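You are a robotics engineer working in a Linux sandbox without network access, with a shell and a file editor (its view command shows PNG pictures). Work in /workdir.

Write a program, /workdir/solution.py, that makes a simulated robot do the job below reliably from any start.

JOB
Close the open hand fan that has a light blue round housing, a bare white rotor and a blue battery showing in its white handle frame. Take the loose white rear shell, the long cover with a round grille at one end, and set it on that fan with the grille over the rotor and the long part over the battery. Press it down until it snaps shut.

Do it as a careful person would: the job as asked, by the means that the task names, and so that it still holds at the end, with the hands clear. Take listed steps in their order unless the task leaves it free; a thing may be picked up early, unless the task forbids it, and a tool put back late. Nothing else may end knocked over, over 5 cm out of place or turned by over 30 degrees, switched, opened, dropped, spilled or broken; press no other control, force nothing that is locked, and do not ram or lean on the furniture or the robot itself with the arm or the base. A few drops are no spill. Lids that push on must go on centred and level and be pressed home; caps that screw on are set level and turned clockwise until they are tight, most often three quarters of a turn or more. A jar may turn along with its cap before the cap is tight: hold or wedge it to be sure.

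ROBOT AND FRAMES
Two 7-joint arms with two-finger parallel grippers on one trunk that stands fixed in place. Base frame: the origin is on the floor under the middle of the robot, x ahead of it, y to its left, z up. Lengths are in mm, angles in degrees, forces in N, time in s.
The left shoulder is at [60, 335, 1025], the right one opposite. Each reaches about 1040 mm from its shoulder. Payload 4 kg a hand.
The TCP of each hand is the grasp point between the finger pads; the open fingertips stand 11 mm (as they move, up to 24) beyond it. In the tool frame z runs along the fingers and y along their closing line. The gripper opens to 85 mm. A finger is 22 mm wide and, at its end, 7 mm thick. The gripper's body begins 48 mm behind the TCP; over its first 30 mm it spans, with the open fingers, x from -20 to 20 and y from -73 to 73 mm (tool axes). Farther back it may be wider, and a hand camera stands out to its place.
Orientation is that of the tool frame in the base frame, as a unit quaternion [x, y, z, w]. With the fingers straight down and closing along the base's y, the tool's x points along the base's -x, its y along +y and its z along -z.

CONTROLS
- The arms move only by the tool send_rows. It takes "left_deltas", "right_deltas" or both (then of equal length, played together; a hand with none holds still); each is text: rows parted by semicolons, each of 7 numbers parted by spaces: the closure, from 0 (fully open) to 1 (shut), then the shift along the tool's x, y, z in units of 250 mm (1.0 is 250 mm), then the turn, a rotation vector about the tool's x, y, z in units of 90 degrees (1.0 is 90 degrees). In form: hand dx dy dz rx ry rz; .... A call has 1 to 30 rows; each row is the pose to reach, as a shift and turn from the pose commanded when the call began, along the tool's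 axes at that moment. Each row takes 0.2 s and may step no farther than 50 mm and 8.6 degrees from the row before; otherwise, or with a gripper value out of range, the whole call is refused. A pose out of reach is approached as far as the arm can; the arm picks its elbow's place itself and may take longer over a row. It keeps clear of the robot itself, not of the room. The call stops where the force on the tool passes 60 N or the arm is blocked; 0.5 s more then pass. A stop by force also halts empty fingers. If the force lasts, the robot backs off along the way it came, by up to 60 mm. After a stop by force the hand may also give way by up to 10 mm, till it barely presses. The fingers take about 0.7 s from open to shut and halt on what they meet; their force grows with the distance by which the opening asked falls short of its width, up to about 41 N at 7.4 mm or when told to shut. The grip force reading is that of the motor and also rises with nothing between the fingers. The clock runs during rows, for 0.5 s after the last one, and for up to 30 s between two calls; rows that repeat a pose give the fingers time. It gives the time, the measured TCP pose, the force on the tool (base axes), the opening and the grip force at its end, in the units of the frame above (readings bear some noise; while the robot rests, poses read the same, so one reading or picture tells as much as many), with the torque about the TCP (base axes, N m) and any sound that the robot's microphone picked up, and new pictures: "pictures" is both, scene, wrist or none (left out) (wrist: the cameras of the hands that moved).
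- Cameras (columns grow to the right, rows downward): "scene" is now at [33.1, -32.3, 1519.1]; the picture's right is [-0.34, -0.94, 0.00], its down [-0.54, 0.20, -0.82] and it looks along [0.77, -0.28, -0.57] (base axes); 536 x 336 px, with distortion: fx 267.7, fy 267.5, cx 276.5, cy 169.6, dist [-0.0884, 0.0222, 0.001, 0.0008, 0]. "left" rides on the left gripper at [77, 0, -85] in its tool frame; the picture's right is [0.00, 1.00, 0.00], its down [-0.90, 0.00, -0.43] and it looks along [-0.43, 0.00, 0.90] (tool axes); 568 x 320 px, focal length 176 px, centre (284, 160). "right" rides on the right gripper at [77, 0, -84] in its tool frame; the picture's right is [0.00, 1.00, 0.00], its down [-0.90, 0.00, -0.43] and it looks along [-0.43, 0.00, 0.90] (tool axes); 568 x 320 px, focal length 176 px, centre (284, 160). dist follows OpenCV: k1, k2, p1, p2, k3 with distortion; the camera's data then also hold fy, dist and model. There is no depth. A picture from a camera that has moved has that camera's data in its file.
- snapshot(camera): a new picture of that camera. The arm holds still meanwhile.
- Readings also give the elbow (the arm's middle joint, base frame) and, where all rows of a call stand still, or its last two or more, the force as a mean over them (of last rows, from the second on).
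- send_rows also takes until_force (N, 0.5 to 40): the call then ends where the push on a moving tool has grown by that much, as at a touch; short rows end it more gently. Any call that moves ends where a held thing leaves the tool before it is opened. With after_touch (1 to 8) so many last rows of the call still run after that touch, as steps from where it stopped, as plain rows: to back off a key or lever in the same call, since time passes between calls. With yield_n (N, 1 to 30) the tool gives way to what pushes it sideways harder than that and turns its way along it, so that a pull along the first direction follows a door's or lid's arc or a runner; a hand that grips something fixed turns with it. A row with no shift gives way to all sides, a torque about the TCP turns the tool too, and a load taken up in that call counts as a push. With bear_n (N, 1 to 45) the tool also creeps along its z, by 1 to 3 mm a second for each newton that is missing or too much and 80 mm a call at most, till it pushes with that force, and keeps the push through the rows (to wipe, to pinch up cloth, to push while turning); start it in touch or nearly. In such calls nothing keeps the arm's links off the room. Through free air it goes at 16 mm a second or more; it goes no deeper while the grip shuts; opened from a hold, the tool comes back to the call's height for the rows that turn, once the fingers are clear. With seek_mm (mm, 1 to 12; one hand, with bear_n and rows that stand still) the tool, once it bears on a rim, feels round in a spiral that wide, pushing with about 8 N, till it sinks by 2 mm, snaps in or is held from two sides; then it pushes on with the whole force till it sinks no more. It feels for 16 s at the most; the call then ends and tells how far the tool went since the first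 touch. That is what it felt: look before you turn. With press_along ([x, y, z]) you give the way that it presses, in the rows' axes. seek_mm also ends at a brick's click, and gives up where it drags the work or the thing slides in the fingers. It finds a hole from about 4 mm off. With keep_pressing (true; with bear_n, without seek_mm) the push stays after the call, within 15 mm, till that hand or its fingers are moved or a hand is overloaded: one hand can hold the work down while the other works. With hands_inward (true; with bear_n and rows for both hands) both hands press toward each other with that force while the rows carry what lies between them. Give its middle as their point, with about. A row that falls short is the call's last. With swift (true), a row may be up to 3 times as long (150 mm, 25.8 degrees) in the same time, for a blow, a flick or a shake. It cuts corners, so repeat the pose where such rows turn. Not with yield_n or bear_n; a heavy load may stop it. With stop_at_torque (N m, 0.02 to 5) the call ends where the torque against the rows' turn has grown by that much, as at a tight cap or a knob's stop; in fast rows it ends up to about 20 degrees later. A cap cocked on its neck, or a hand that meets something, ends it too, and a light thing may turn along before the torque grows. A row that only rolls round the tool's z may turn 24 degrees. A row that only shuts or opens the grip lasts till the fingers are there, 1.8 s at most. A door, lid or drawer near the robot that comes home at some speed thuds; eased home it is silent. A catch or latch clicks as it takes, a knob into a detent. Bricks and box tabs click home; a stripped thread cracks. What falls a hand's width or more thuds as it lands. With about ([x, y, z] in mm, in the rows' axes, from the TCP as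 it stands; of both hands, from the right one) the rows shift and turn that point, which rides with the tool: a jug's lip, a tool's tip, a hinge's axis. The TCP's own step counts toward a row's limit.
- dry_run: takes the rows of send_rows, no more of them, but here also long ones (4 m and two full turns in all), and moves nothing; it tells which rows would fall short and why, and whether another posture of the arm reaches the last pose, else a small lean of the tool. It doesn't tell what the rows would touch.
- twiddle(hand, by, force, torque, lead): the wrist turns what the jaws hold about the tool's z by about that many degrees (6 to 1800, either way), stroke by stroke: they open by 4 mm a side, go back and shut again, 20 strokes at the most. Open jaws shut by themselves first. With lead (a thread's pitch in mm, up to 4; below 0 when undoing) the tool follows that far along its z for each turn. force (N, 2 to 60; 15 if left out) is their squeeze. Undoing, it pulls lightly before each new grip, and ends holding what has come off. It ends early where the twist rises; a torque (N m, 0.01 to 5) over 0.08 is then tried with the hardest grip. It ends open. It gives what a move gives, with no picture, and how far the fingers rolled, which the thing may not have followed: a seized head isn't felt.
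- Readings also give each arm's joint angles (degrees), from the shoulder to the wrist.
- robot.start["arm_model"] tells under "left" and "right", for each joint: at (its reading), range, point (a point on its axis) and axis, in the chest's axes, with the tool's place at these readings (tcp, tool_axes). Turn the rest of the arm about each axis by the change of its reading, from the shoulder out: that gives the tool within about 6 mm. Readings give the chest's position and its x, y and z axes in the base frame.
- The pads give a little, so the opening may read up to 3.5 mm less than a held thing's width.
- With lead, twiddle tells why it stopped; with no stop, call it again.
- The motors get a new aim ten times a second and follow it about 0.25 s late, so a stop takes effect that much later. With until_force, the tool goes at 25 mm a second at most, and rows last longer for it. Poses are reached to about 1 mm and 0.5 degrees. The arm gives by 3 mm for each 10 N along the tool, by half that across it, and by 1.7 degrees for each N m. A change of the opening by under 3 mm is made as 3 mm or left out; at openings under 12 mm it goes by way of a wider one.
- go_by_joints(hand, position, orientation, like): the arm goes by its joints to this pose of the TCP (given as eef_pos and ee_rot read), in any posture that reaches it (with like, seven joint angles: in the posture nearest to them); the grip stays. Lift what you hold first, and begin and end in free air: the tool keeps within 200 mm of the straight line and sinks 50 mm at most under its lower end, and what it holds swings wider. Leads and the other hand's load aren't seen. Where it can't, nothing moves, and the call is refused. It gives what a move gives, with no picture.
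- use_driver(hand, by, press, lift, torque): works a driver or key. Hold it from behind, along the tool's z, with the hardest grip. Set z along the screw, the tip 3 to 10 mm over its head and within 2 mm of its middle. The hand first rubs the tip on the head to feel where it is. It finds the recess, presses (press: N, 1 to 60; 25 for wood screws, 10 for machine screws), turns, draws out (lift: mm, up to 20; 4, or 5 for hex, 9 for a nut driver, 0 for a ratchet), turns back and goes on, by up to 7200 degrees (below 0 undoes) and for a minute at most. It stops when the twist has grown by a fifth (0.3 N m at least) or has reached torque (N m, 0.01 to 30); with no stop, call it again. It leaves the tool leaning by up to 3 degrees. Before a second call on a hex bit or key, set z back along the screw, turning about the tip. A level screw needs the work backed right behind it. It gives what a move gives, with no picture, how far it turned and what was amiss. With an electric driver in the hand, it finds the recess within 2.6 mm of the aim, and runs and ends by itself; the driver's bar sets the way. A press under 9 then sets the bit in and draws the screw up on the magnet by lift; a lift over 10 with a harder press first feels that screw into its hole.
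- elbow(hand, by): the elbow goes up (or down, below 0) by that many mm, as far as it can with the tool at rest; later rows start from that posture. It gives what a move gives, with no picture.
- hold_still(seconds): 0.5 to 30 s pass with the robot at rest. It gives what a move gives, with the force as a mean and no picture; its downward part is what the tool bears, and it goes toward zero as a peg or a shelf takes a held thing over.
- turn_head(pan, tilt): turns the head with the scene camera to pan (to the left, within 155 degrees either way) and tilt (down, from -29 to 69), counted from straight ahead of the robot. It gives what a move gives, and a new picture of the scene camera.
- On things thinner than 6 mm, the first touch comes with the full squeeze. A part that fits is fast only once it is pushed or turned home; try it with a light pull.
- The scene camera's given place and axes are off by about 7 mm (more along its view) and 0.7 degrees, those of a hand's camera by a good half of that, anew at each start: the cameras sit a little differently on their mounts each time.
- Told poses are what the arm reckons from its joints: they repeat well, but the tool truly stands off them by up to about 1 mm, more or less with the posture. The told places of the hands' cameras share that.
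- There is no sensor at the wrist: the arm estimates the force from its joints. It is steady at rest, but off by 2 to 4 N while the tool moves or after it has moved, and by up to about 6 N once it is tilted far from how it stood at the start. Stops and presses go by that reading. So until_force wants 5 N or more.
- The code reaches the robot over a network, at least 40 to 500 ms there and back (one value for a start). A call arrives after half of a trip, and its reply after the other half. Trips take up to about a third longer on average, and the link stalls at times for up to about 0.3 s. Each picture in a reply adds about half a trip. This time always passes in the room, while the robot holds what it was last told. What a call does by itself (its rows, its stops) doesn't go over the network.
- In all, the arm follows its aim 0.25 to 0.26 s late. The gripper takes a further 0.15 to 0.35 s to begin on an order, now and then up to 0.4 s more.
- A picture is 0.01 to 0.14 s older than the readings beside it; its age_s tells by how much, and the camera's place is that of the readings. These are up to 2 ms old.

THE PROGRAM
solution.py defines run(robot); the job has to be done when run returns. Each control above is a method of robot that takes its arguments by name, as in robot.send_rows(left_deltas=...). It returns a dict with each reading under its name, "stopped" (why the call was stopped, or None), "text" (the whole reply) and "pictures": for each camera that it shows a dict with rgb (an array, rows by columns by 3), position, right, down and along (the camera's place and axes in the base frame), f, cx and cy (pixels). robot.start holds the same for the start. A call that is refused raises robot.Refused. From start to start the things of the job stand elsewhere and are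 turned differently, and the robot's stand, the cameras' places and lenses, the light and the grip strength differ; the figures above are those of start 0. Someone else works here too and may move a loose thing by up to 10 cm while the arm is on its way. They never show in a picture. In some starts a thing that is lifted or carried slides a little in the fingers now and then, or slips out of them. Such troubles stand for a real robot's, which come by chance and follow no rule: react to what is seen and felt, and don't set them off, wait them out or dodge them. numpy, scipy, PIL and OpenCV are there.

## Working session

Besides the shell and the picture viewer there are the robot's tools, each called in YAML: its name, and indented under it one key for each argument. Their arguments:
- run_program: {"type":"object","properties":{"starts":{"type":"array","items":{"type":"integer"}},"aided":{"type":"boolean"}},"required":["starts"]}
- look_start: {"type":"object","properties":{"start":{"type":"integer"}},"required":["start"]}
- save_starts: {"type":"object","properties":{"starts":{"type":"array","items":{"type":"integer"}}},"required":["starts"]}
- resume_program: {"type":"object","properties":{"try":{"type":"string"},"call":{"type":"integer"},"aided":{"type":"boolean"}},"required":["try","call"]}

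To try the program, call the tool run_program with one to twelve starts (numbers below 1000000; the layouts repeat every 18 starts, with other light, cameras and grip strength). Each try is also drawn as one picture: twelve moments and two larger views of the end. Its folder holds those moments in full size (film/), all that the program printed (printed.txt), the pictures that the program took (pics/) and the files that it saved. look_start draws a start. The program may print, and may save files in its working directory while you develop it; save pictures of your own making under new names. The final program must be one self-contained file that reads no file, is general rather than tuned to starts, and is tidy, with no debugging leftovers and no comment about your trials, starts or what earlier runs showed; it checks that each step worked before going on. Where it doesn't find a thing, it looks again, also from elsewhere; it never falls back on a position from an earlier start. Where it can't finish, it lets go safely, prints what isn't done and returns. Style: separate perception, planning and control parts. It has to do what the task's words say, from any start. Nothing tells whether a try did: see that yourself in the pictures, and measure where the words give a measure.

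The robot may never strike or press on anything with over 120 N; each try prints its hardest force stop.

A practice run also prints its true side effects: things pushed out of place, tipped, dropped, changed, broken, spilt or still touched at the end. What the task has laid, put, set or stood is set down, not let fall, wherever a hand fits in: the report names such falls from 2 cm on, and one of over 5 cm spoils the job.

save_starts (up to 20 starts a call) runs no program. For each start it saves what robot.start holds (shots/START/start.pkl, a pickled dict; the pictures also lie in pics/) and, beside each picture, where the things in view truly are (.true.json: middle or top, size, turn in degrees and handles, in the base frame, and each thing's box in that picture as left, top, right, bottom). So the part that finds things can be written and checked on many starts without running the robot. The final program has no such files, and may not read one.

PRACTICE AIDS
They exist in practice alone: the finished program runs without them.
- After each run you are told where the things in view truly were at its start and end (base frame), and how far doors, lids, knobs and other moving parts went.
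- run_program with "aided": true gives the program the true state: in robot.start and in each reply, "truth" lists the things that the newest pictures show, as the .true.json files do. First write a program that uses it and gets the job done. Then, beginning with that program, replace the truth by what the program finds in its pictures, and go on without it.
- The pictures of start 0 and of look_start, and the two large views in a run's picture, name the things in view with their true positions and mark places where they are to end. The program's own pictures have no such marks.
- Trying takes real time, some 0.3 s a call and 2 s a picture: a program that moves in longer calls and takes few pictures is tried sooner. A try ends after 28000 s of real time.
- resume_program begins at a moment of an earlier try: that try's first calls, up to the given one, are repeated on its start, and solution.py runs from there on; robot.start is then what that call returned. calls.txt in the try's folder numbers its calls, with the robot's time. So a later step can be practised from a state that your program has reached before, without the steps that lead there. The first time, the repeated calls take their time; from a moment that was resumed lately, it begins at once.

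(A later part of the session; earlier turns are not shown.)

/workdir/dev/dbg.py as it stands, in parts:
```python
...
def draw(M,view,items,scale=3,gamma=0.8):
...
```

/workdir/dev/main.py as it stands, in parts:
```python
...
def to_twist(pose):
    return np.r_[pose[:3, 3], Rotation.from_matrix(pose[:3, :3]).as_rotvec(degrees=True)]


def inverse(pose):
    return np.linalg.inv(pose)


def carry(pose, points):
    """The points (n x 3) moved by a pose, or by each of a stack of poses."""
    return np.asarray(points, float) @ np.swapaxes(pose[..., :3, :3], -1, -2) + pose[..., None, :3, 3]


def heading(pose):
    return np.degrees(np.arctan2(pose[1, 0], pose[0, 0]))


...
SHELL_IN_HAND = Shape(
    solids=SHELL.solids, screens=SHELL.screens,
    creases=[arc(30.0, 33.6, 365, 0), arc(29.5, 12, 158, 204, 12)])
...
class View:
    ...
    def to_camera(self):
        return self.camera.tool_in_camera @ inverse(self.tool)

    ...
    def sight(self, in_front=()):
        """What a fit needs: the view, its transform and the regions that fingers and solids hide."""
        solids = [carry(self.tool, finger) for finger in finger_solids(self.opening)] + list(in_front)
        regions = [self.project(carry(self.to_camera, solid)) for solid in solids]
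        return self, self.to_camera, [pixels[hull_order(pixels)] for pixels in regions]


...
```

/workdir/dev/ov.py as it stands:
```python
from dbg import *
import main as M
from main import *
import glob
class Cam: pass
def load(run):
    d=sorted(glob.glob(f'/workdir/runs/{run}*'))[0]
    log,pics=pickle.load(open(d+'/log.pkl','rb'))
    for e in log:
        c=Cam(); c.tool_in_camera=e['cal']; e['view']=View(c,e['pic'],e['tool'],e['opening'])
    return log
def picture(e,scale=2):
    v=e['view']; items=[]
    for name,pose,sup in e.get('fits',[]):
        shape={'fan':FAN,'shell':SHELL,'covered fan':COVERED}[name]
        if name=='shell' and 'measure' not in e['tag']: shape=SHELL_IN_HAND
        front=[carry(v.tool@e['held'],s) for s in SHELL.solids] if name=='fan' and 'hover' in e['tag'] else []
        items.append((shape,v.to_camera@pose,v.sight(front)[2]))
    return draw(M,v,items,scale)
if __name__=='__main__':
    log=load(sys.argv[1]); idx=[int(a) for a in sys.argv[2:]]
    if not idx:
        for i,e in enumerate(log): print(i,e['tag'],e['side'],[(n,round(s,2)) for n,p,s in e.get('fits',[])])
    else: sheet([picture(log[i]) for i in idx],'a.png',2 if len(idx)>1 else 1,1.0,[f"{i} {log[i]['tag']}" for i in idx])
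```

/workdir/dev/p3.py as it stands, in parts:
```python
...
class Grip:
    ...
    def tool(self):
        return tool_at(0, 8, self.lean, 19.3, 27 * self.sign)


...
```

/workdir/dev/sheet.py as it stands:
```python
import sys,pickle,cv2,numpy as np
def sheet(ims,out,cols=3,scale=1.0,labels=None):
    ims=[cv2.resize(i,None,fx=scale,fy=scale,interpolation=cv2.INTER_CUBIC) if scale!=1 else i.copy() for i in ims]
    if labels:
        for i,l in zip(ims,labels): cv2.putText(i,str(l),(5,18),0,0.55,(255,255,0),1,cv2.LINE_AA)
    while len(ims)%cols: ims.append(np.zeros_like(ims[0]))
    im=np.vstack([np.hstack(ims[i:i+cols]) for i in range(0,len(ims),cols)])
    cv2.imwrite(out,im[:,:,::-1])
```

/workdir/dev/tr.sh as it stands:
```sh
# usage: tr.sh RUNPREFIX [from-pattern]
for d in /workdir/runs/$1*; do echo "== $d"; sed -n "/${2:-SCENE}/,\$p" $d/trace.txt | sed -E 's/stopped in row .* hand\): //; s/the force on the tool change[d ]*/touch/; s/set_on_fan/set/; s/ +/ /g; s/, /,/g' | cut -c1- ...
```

View /workdir/dev/a.png

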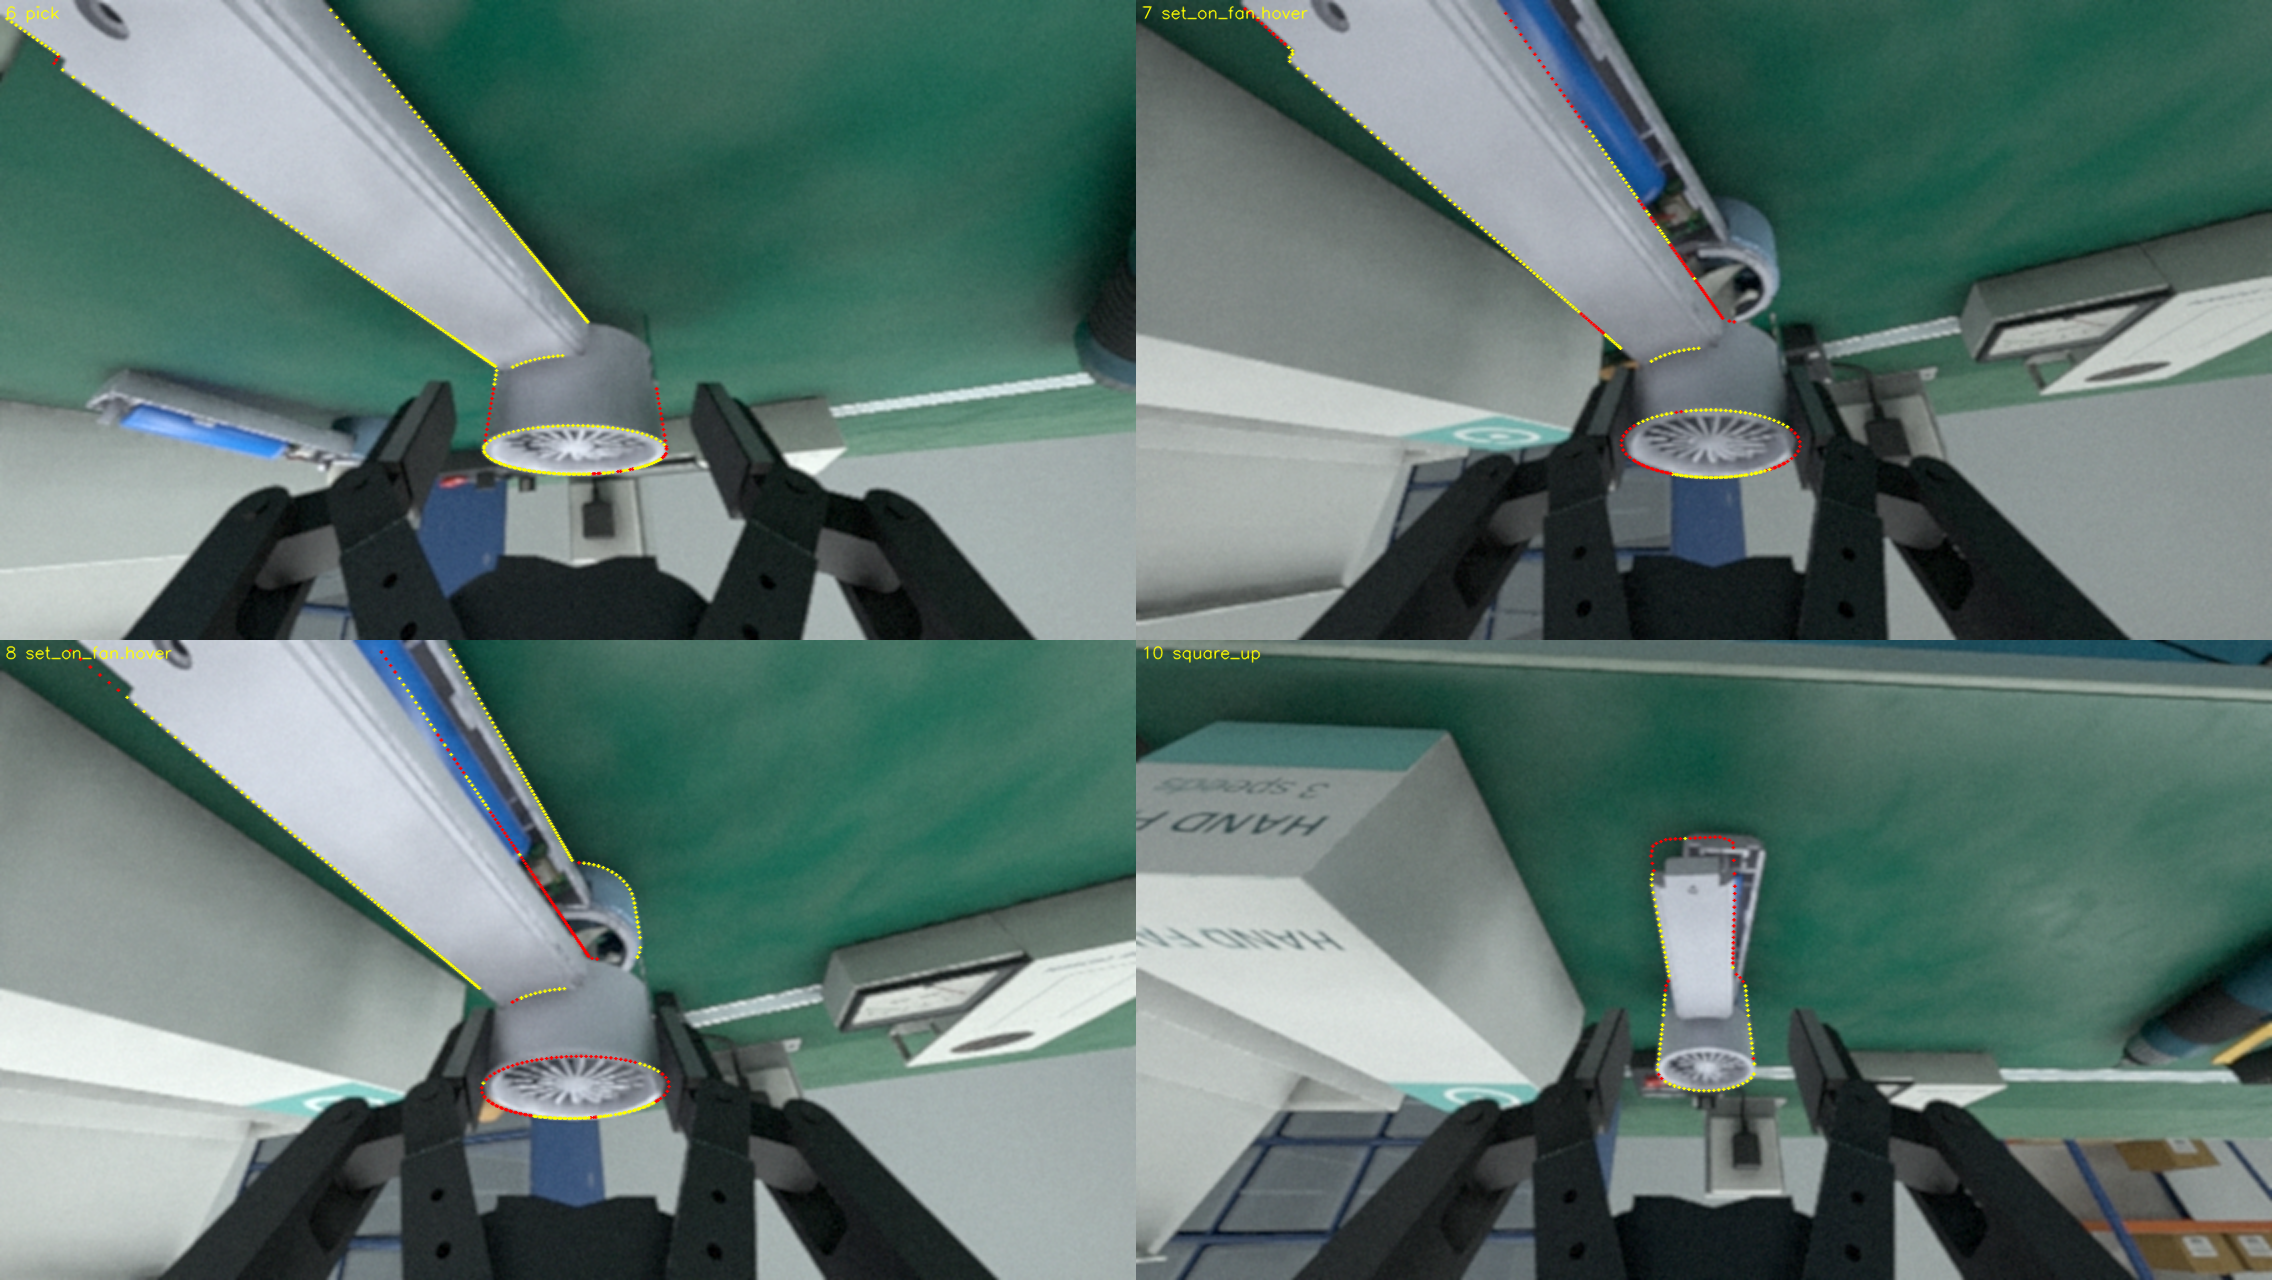

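```bash
cd /workdir; for s in 4 5 6 8 9; do sh dev/tr.sh 026_start$s | grep -E "==|SCENE|hover|set l|set r|pick [lr]|snap" | cut -c1-140 | tail -n +1; done
```

```text
== /workdir/runs/026_start4
SCENE [837.1 -70.1 788.6 2. -6.7 -0.4] [782.9 120.2 772.4 0. -5.9 -0.1] Grip(side='right',sign=1,lean=30) 3.52
 13.5 pick r [826.7 -74.8 917.4] F [ 2.1 -0.1 -0.8] o 85.1 0.1 frame[786,-72,781]2/7 shell[733,120,779]0/6
 19.5 pick r [772.5 115.3 798.6] F [ 1.7 -1.1 0.1] o 85.1 0.1 frame[786,-72,781]2/7 shell[733,120,779]0/6
 21.3 pick r [-49. 191.8 -6.8 0. 1.4 -1.3] F [ 1.3 -1.1 2. ] o 56.3 10.6 frame[786,-72,781]2/7 shell[733,120,779]0/6
 22.5 pick r [-47. 191.8 7.2 0. 1.4 -1.3] F [ 2.6 -1.2 -1.5] o 56.3 10.3 frame[786,-72,781]2/7 shell[733,120,793]0/6
 24.0 set r [-41.5 192. 49.6 0. 1.4 -1.3] F [ 1.4 -0.5 -1. ] o 56.3 10.5 frame[786,-72,781]2/7 shell[733,120,836]0/6
 26.8 set.hover r [-0.5 -0.8 41.6 -0.3 0.2 -0.2] F [ 1.3 1.2 -2.2] o 56.3 10.3 frame[786,-72,781]2/7 shell[780,-72,833]1/7
FIT set.hover shell [833. -71.4 829.6 1. -8.2 -0.8] 0.73 [ 1.8 -0.5 -1.1 -0.4 -0.7 -0.5]
 28.0 set.hover r [-0.1 0.4 30.7 0.3 -0.5 -0. ] F [ 1.5 1. -1.9] o 59.2 18.2 frame[786,-72,781]2/7 shell[780,-71,823]2/7
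FIT set.hover shell [831.5 -69.7 819.9 1.5 -7.4 0.2] 0.73 [-1.3 -0. 0.5 0.1 0.7 -0.1]
FIT set.hover fan [837.5 -69.9 789.4 1.6 -7.6 -0.2] 0.94 [ 0.5 0.2 0.1 -0. 0. -0.1]
 29.4 set r [-0.1 2.7 19.9 -4.3 0.3 -0.2] F [ 1.3 -0.5 -0.5] o 59.5 20.5 frame[786,-72,781]2/7 shell[783,-68,812]1/8
 35.2 set r [-0.2 -0.5 8.3 -0.1 0.1 0.3] F [ 2.6 -0.7 1.5] o 59.5 20.5 frame[785,-75,781]4/7 shell[785,-72,801]2/7
 37.2 set r [-2.7 0.7 5.1 -0.1 0. 0.2] F [2.9 0.1 2.9] o 59.5 20.4 frame[785,-74,780]4/7 shell[782,-71,799]2/6
 38.7 set r [822.1 -74.8 816.1] F [ 2. -0.1 -1.3] o 75.5 0.0 frame[785,-75,781]4/7 shell[782,-72,799]2/6
 40.5 set r [822.2 -75.2 861.7] F [ 1.8 -0.2 -0.7] o 75.5 0.1 frame[785,-75,781]4/7 shell[782,-72,799]2/6
 66.5 press r [781.2 -71.6 820.4] F [-0.7 -2. 16.1] o 0.0 23.2 snap frame[788,-72,780]3/7 shell[788,-72,793]3/7
The shell has snapped shut on the fan.
== /workdir/runs/026_start5
SCENE [837.7 -72.5 787.4 1.6 -6.6 -0.3] [787.7 119.4 771.3 0.2 -5.9 0.3] Grip(side='right',sign=1,lean=30) 3.53
 17.2 pick r [826.4 -77.2 916.8] F [-0.8 0.8 0.9] o 85.2 0.1 frame[786,-72,781]2/7 shell[733,120,779]0/6
 25.1 pick r [772.7 115. 799.7] F [-1.5 -0.5 -0.6] o 85.2 0.0 frame[786,-72,781]2/7 shell[733,120,779]0/6
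 28.2 pick r [-49.4 191.3 -7.6 0.1 1.1 -1.8] F [-1.9 -0.7 1.7] o 55.6 13.5 frame[786,-72,781]2/7 shell[733,120,779]0/6
 29.8 pick r [-47.4 191.4 6.4 0.4 1.2 -1.8] F [-1.3 -1. -0.6] o 55.6 13.8 frame[786,-72,781]2/7 shell[733,120,793]0/6
 31.9 set r [-41.9 191.1 49.3 0.4 1.2 -1.8] F [-1. 0.2 1.2] o 55.6 14.2 frame[786,-72,781]2/7 shell[735,121,833]0/11
 34.9 set.hover r [ 0.8 -0.2 41.2 0.1 -0. 0.1] F [-0.1 -1.4 0.5] o 55.6 13.7 frame[786,-72,781]2/7 shell[783,-70,830]2/12
FIT set.hover shell [837.9 -68.7 831.3 1.9 -13. 1.8] 0.75 [ 4.8 2.1 -1.6 2. -5.2 0.4]
 37.1 set.hover r [-1. 0.2 30.1 -0.3 0.4 -0.1] F [-0.9 -1.1 0.1] o 59.2 22.9 frame[786,-72,781]2/7 shell[778,-72,826]1/6
FIT set.hover shell [829.9 -71.4 822.1 1. -6.5 -0.2] 0.76 [-2.7 -0.7 1.4 0.2 0.9 -0.3]
FIT set.hover fan [837. -71.4 791.2 1.5 -7.8 -0.2] 0.86 [-0.9 -0.5 -0. 0. -0. -0. ]
 39.5 set r [ 0.4 2.9 20.9 -4.1 -0.5 0.1] F [-1.1 0.5 -0.1] o 59.6 28.9 frame[786,-72,781]2/7 shell[782,-69,814]1/9
 45.6 set r [0. 0.3 7.7 0. 0.1 0.1] F [-2.4 0.5 0.1] o 59.6 28.8 frame[786,-72,781]1/7 shell[784,-72,801]2/7
 48.0 set r [-2.1 0.1 3.5 0. 0.3 -0. ] F [-1.2 0.3 0.2] o 59.6 29.0 frame[786,-72,781]1/7 shell[782,-72,797]2/7
 49.9 set r [821.5 -76.3 820. ] F [-1.3 0.4 0.3] o 75.2 0.0 frame[786,-72,781]1/7 shell[783,-73,795]2/9
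 51.9 set r [821.2 -76.3 864.9] F [-0.7 -1.2 -2.1] o 75.2 0.0 frame[786,-72,781]1/7 shell[783,-73,795]2/9
 82.1 press r [782.9 -71.6 820.9] F [-4.4 0.4 16.6] o 0.0 19.3 snap frame[789,-71,780]1/7 shell[789,-71,793]1/7
The shell has snapped shut on the fan.
== /workdir/runs/026_start6
SCENE [839.6 -70.3 789.4 2.1 -7.4 -0. ] [784.8 120.2 772.7 0. -6.7 0.3] Grip(side='right',sign=1,lean=30) 3.51
 15.3 pick r [828.7 -74.9 918.7] F [-0.1 -0.9 0.2] o 85.2 0.0 frame[786,-72,781]2/7 shell[733,120,779]0/6
 22.0 pick r [771.4 116. 798.7] F [-0.6 -2.3 0.8] o 85.2 0.1 frame[786,-72,781]2/7 shell[733,120,779]0/6
 24.7 pick r [-48.4 191. -6. -0.1 0.9 -2. ] F [-1.6 -2. 2.5] o 55.5 12.7 frame[786,-72,781]2/7 shell[733,120,779]0/6
 26.0 pick r [-46.2 190.3 7.3 -0.1 0.9 -2. ] F [-1. -1.2 -1.7] o 55.5 13.2 frame[786,-72,781]2/7 shell[733,120,792]0/6
 27.7 set r [-40.8 190.6 48.6 -0.1 0.9 -2. ] F [-0.8 0. -1.7] o 55.5 12.5 frame[786,-72,781]2/7 shell[733,120,834]0/6
 30.6 set.hover r [ 0.1 -0.2 42.7 -0.1 0.1 0. ] F [-0.3 -1.4 -0.8] o 55.5 13.3 frame[786,-72,781]2/7 shell[782,-70,833]2/7
FIT set.hover shell [835.1 -68.3 829.9 2.8 -8.4 -0.5] 0.77 [ 2.3 1. -1.2 -0.1 -0.8 0.6]
 32.1 set.hover r [ 0.1 0.3 29.9 0. 0.3 0.2] F [-1.8 -1.3 -1. ] o 59.2 24.4 frame[786,-72,781]2/7 shell[781,-71,823]2/6
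FIT set.hover shell [832.5 -69.3 818.7 1.9 -6.7 -0.1] 0.77 [-1.9 -0.4 0.9 0.1 0.8 -0.5]
FIT set.hover fan [838.8 -69.2 788.5 1.9 -7.7 -0.2] 0.95 [ 0.4 -0.2 0. -0. 0. -0.4]
 34.0 set r [ 0.4 3. 20. -4. -0.4 0.1] F [-1. -2.9 -0.7] o 59.6 26.7 frame[786,-72,781]2/7 shell[785,-67,811]1/9
 39.9 set r [ 0.1 -0.5 8.6 0.2 0.1 -0.1] F [-0.6 -2.6 0.1] o 59.6 26.9 frame[785,-74,781]3/7 shell[786,-71,801]2/7
 42.0 set r [-2.1 0.1 6.1 0.2 0.2 -0.1] F [ 1.6 -1.1 2.7] o 59.6 26.8 frame[785,-73,780]4/7 shell[784,-71,799]2/6
 43.7 set r [822.9 -74.4 816.3] F [-1.3 -0.7 0.6] o 75.2 0.1 frame[785,-73,781]4/7 shell[784,-70,798]1/9
 45.6 set r [822.3 -73.8 861.9] F [-0.4 -2.6 -0.8] o 75.2 0.0 frame[785,-73,781]4/7 shell[784,-70,798]1/9
 73.3 press r [783.3 -70.3 820.3] F [-5.7 -2. 18.1] o 0.0 28.4 snap frame[788,-71,780]2/7 shell[788,-71,793]2/7
The shell has snapped shut on the fan.
== /workdir/runs/026_start8
SCENE [835.4 -69.6 793.2 1.9 -7.2 -0.1] [782.5 119.8 776.4 0. -6.2 0.3] Grip(side='right',sign=1,lean=30) 3.69
 13.2 pick r [823.3 -74.9 921.3] F [0.4 0.5 0.4] o 85.3 0.1 frame[786,-72,781]2/7 shell[733,120,779]0/6
 19.1 pick r [772.1 116.1 798.9] F [ 1.1 -0.4 2.3] o 85.3 0.2 frame[786,-72,781]2/7 shell[733,120,779]0/6
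 21.4 pick r [-49.3 190.8 -6.1 0. 1. -1.8] F [ 1.8 -0.3 3.4] o 56.0 12.1 frame[786,-72,781]2/7 shell[733,120,779]0/6
 22.6 pick r [-47.7 190.4 8.2 0. 1.2 -1.9] F [ 0.9 2.1 -2.3] o 56.0 11.5 frame[786,-72,781]2/7 shell[733,120,793]0/6
 24.1 set r [-42. 190.6 48.3 0. 1. -1.9] F [ 1.2 0.5 -2.1] o 56.3 12.0 frame[786,-72,781]2/7 shell[734,121,831]0/10
 26.9 set.hover r [ 0.4 -0.6 41.1 -0. 0.1 0.2] F [-0.3 1.3 -0.5] o 58.9 19.0 frame[786,-72,781]2/7 shell[783,-71,829]2/11
FIT set.hover shell [834.7 -68.5 829. 2. -11.1 1.5] 0.78 [ 1.3 0.8 -0.2 1.7 -3.5 -0.1]
 28.1 set.hover r [ 0.6 0.6 31.4 0.3 -0.1 -0.2] F [2.4 1.1 0.3] o 59.7 21.0 frame[786,-72,781]2/7 shell[784,-70,823]2/7
FIT set.hover shell [834.5 -68.2 819.6 1.7 -7.7 0.3] 0.75 [-0.3 0. 0.2 0.1 0.1 -0. ]
FIT set.hover fan [838.8 -69. 788.4 1.6 -7.7 -0.1] 0.96 [ 0.3 -0.2 0.1 -0. -0. -0.4]
 29.5 set r [-0.3 2.3 19.1 -4.1 -0. 0.5] F [ 1.6 1.3 -0.1] o 59.7 20.7 frame[786,-72,781]2/7 shell[785,-68,810]1/9
 35.2 set r [-0.3 0.4 7.7 -0.1 -0.1 -0.1] F [ 0.3 0.5 -0.1] o 59.7 20.5 frame[786,-73,781]3/7 shell[786,-70,801]1/6
 37.2 set r [-1.6 0.8 6.1 -0.1 -0.1 -0.1] F [1.2 1.1 4.2] o 59.7 21.1 frame[786,-72,780]3/7 shell[785,-70,799]1/6
 39.2 set r [824.7 -72.5 819.4] F [0.2 1.9 0.4] o 75.7 0.1 frame[786,-72,781]3/7 shell[785,-69,798]1/9
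 40.9 set r [824.1 -72.9 861.8] F [ 0.4 -0.4 -1.9] o 75.7 0.3 frame[786,-72,781]3/7 shell[785,-69,798]1/9
 68.7 press r [783.9 -67.8 820.2] F [-3.8 0.7 21.2] o 0.0 19.6 snap frame[790,-70,780]1/7 shell[790,-70,793]1/7
The shell has snapped shut on the fan.
== /workdir/runs/026_start9
SCENE [836.7 -20. 792.8 1.9 -6.7 0.3] [783.2 169.4 776.6 0.2 -6. 0.7] Grip(side='right',sign=1,lean=30) 3.99
 17.4 pick r [825.3 -24.3 922.5] F [ 2.8 -1.2 0.1] o 85.3 0.1 frame[786,-22,781]2/7 shell[733,170,779]0/6
 27.0 pick r [772.1 166.1 797.8] F [ 1.4 -1. 0.6] o 85.3 0.0 frame[786,-22,781]2/7 shell[733,170,779]0/6
 30.4 pick r [-48.6 191.5 -7.2 0.1 1. -2.1] F [ 2.8 -2.3 2.2] o 56.2 12.5 frame[786,-22,781]2/7 shell[733,171,779]0/6
 32.0 pick r [-47.6 191.2 6.2 0.1 1.1 -2.1] F [ 2.7 -1. -1.6] o 56.2 12.4 frame[786,-22,781]2/7 shell[733,171,792]0/6
 34.0 set r [-40.9 191.3 49.3 0.1 1. -2.2] F [ 3.1 0.5 -0.7] o 56.2 12.5 frame[786,-22,781]2/7 shell[733,171,835]0/6
 37.1 set.hover r [-0.6 -0.7 42.4 -0.1 0.2 -0.2] F [ 2.5 0.1 -0.6] o 56.2 11.8 frame[786,-22,781]2/7 shell[781,-21,834]2/7
FIT set.hover shell [831.9 -20.7 831.2 2. -8. -0.9] 0.55 [ 0.4 -0.7 -0.6 -0.6 -0.4 0.3]
 39.1 set.hover r [ 0.2 0.2 30.4 -0.2 -0.3 0. ] F [ 2. -0.3 -0.2] o 58.7 20.9 frame[786,-22,781]2/7 shell[782,-20,823]2/7
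FIT set.hover shell [833. -18.2 820.3 1.7 -7.5 0.2] 0.6 [-0.8 1. 0.4 0.6 0.6 -0.2]
FIT set.hover fan [837.6 -20. 789.9 1.5 -7.8 -0.1] 0.72 [-0.2 -0.7 0.1 -0. 0. -0.4]
 41.5 set r [-0.3 2.9 19.3 -4. 0.1 0.1] F [ 2. -1.5 0.5] o 59.8 23.9 frame[786,-22,781]2/7 shell[784,-18,812]1/8
 47.6 set r [ 0.2 0. 8. 0.4 -0.1 0.2] F [ 2.7 -0.5 -0.1] o 59.8 22.9 frame[786,-22,781]1/7 shell[786,-21,801]2/7
 50.1 set r [-1.6 -0.1 3.7 0.3 -0.2 0.2] F [ 3.2 -0.2 2.4] o 59.8 23.8 frame[786,-22,781]2/7 shell[785,-22,796]2/8
 52.0 set r [823.1 -24. 816.3] F [3.9 0. 0.2] o 75.2 0.0 frame[786,-22,781]2/7 shell[784,-22,795]2/9
 54.2 set r [823.6 -24.2 861.6] F [ 2. 0.9 -0.9] o 75.2 0.0 frame[786,-22,781]2/7 shell[784,-22,795]2/9
 85.6 press r [785. -20.3 820.8] F [-2.4 -0.7 18.6] o 0.0 25.1 snap frame[789,-21,780]1/7 shell[789,-21,793]2/7
The shell has snapped shut on the fan.
```

```bash
cd /workdir/dev; cat dbg.py | head -60; cat > ds.py <<'EOF'
from ov import *
import os
np.set_printoptions(precision=1, suppress=True, linewidth=200)
def truth_shell(e):
    t=[x for x in e['truth'] if x['name']=='rear shell'][0]
    return t
def dataset(prefixes=('022','025','026')):
    out=[]
    for p in prefixes:
        for d in sorted(glob.glob(f'/workdir/runs/{p}*')):
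            name=os.path.basename(d)
            log=load(name)
            for i,e in enumerate(log):
                if e['tag']=='pick' and e.get('fits'): held0=inverse(e['tool'])@e['fits'][0][1]
                if 'hover' in e['tag'] and e['truth']:
                    e['held0']=held0; e['name']=f'{name}:{i}'; out.append(e)
    return out
def err(e,pose):
    t=truth_shell(e); c=carry(pose,[(-49.6,0,10.9)])[0]
    return np.r_[c-np.array(t['centre']), heading(pose)-(t['yaw']+90), np.degrees(np.arccos(pose[2,2]))-t['tilt']]
if __name__=='__main__':
    D=dataset()
    print(truth_shell(D[0]))
    for e in D:
        pose=e['fits'][0][1]; h=inverse(e['tool'])@pose
        pivot=carry(h,[(0,0,18)])[0]
        print(e['name'],e['side'][0],e['opening'],round(e['fits'][0][2],2),err(e,pose),'| y',round(pivot[1],1),'out',round(np.degrees(np.arcsin(h[1,2])),1),'d',pivot-carry(e['held0'],[(0,0,18)])[0],to_twist(h@inverse(e['held0']))[3:])
EOF
python3 ds.py
```

```text
import sys; sys.path.insert(0,'/workdir/dev')
import pickle, numpy as np, cv2
from sheet import sheet
np.set_printoptions(precision=2,suppress=True,linewidth=200)
def draw(M,view,items,scale=3,gamma=0.8):
    im=cv2.resize((255*(view.rgb/255.)**gamma).astype(np.uint8),None,fx=scale,fy=scale,interpolation=cv2.INTER_CUBIC)
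    for shape,inc,hid in items:
        P,n,o=M.visible_edges(shape,view,inc,hid); uv=view.project(M.carry(inc,P))
        off,ok=M.find_edges(view,uv,n,o,2)
        for u,k,f in zip(uv,ok,off):
            cv2.circle(im,tuple(np.round(((u+.5)*scale-.5)*8).astype(int)),9,(255,255,0) if k and abs(f-.2)<.7 else (255,0,0),-1,cv2.LINE_AA,3)
    return im
{'name': 'rear shell', 'centre': [783.0, -72.0, 831.0], 'size': [62.0, 160.0, 48.0], 'yaw': -86.0, 'tilt': 10, 'foot_top_z': [792.0, 869.0]}
022_start2:7 r 57.2 0.73 [ 1.4 -0.8 -0.1 -0.2  1.2] | y -0.6 out 0.6 d [-1.2 -0.3  1.7] [-0.7 -3.6 -1.9]
022_start2:8 r 59.2 0.78 [ 0.2 -0.4  1.  -0.   0.6] | y -0.3 out 0.3 d [-0.4  0.   0.6] [-1.  -3.2 -1.8]
022_start3:7 l 57.1 0.65 [ 0.9  0.6  1.9 -0.9 -0.3] | y 0.8 out -0.6 d [ 0.1  0.7 -0. ] [-0.3  0.2  0.6]
022_start3:8 l 59.1 0.83 [ 1.  -0.3  1.3  0.6 -0.4] | y 0.5 out -0.6 d [ 0.   0.3 -0.4] [-0.7 -0.  -0.2]
025_start2:7 r 56.0 0.63 [ 0.9 -2.4  0.5  0.7  0.7] | y -1.3 out 0.3 d [ 0.3 -0.9  0.8] [-0.7  0.2 -1. ]
025_start2:8 r 59.2 0.73 [ 1.3 -0.9  0.3 -0.5 -0.1] | y -0.4 out 0.4 d [0.  0.1 0.4] [-0.  0. -0.]
025_start3:7 r 56.1 0.69 [2.2 0.  0.5 0.4 1.4] | y -0.9 out 0.8 d [-1.  -1.1  2.2] [ 0.4 -0.5 -0.3]
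025_start3:8 r 59.1 0.72 [ 0.3  0.6  2.1 -0.5  0.2] | y -0.4 out 0.4 d [ 0.3 -0.6  0.6] [0.3 0.1 0.1]
026_start4:7 r 56.3 0.73 [ 2.3 -0.2  0.3  0.   1.2] | y -0.8 out 1.0 d [-0.6 -1.1  1.5] [ 0.9 -0.5  0.1]
026_start4:8 r 59.2 0.73 [ 0.9 -0.1  1.3 -0.5  0.4] | y -0.3 out 0.6 d [ 0.  -0.6  0.7] [0.5 0.1 0.5]
026_start5:7 r 55.6 0.75 [ 4.2 -0.7  0.8 -0.1  1.1] | y -0.6 out 0.8 d [-2.2 -0.2  3.2] [ 0.3 -5.5 -0.6]
026_start5:8 r 59.2 0.76 [ 0.4 -0.3  0.3  0.   0.5] | y -0.2 out 0.2 d [-0.5  0.3  0.9] [-0.  -4.8 -0.1]
026_start6:7 r 55.5 0.77 [ 2.5 -0.7 -0.6  0.8  1.4] | y -0.7 out 1.0 d [-1.4 -0.   2.1] [ 0.1 -0.7 -0.7]
026_start6:8 r 59.2 0.77 [ 1.  -0.   0.7 -0.1  0.7] | y -0.3 out 0.6 d [-0.3  0.4  0.6] [ 0.  -0.  -0.1]
026_start7:7 l 55.0 0.71 [ 2.1  0.1  1.1 -0.2  0.7] | y 0.3 out -0.5 d [-1.7 -0.1  3.1] [ 0.  -5.6  0.4]
026_start7:8 l 59.5 0.61 [-3.1  2.7  5.  -2.5 -2. ] | y 0.1 out 1.0 d [ 1.9 -0.3 -1.6] [ 2.2 -3.4  1.2]
026_start8:7 r 58.9 0.78 [1.  0.4 1.2 0.  0.2] | y -0.3 out 0.2 d [-0.1  0.2  0.3] [ 0.1 -3.9  0. ]
026_start8:8 r 59.7 0.75 [ 0.9  0.2  0.8 -0.3  0.7] | y -0.2 out 0.1 d [0.  0.3 0. ] [-0.  -4.   0.1]
026_start9:7 r 56.2 0.55 [ 1.3 -2.3  1.1 -0.   1.1] | y -1.4 out 1.2 d [ 0.3 -0.5  0.5] [ 0.5 -0.1 -0.6]
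026_start9:8 r 58.7 0.6 [ 0.5  0.3  1.6 -0.3  0.5] | y -0.4 out 0.4 d [0.3 0.5 0.1] [-0.1  0.1 -0. ]
```

```bash
cd /workdir/dev; cat > ds2.py <<'EOF'
from ds import *
D=dataset()
ims=[]
for k in (8,10,12,18):
    a,b=D[k],D[k+1]
    held=inverse(b['tool'])@b['fits'][0][1]
    for e in (a,b):
        v=e['view']; im=draw(M,v,[(SHELL_IN_HAND,v.to_camera@v.tool@held,v.sight()[2])],5)
        ims.append(im[5*140:5*255,5*215:5*365])
sheet(ims,'a.png',4,0.7,[str(i) for i in range(8)])
EOF
python3 ds2.py
```

```text
(no output)
```

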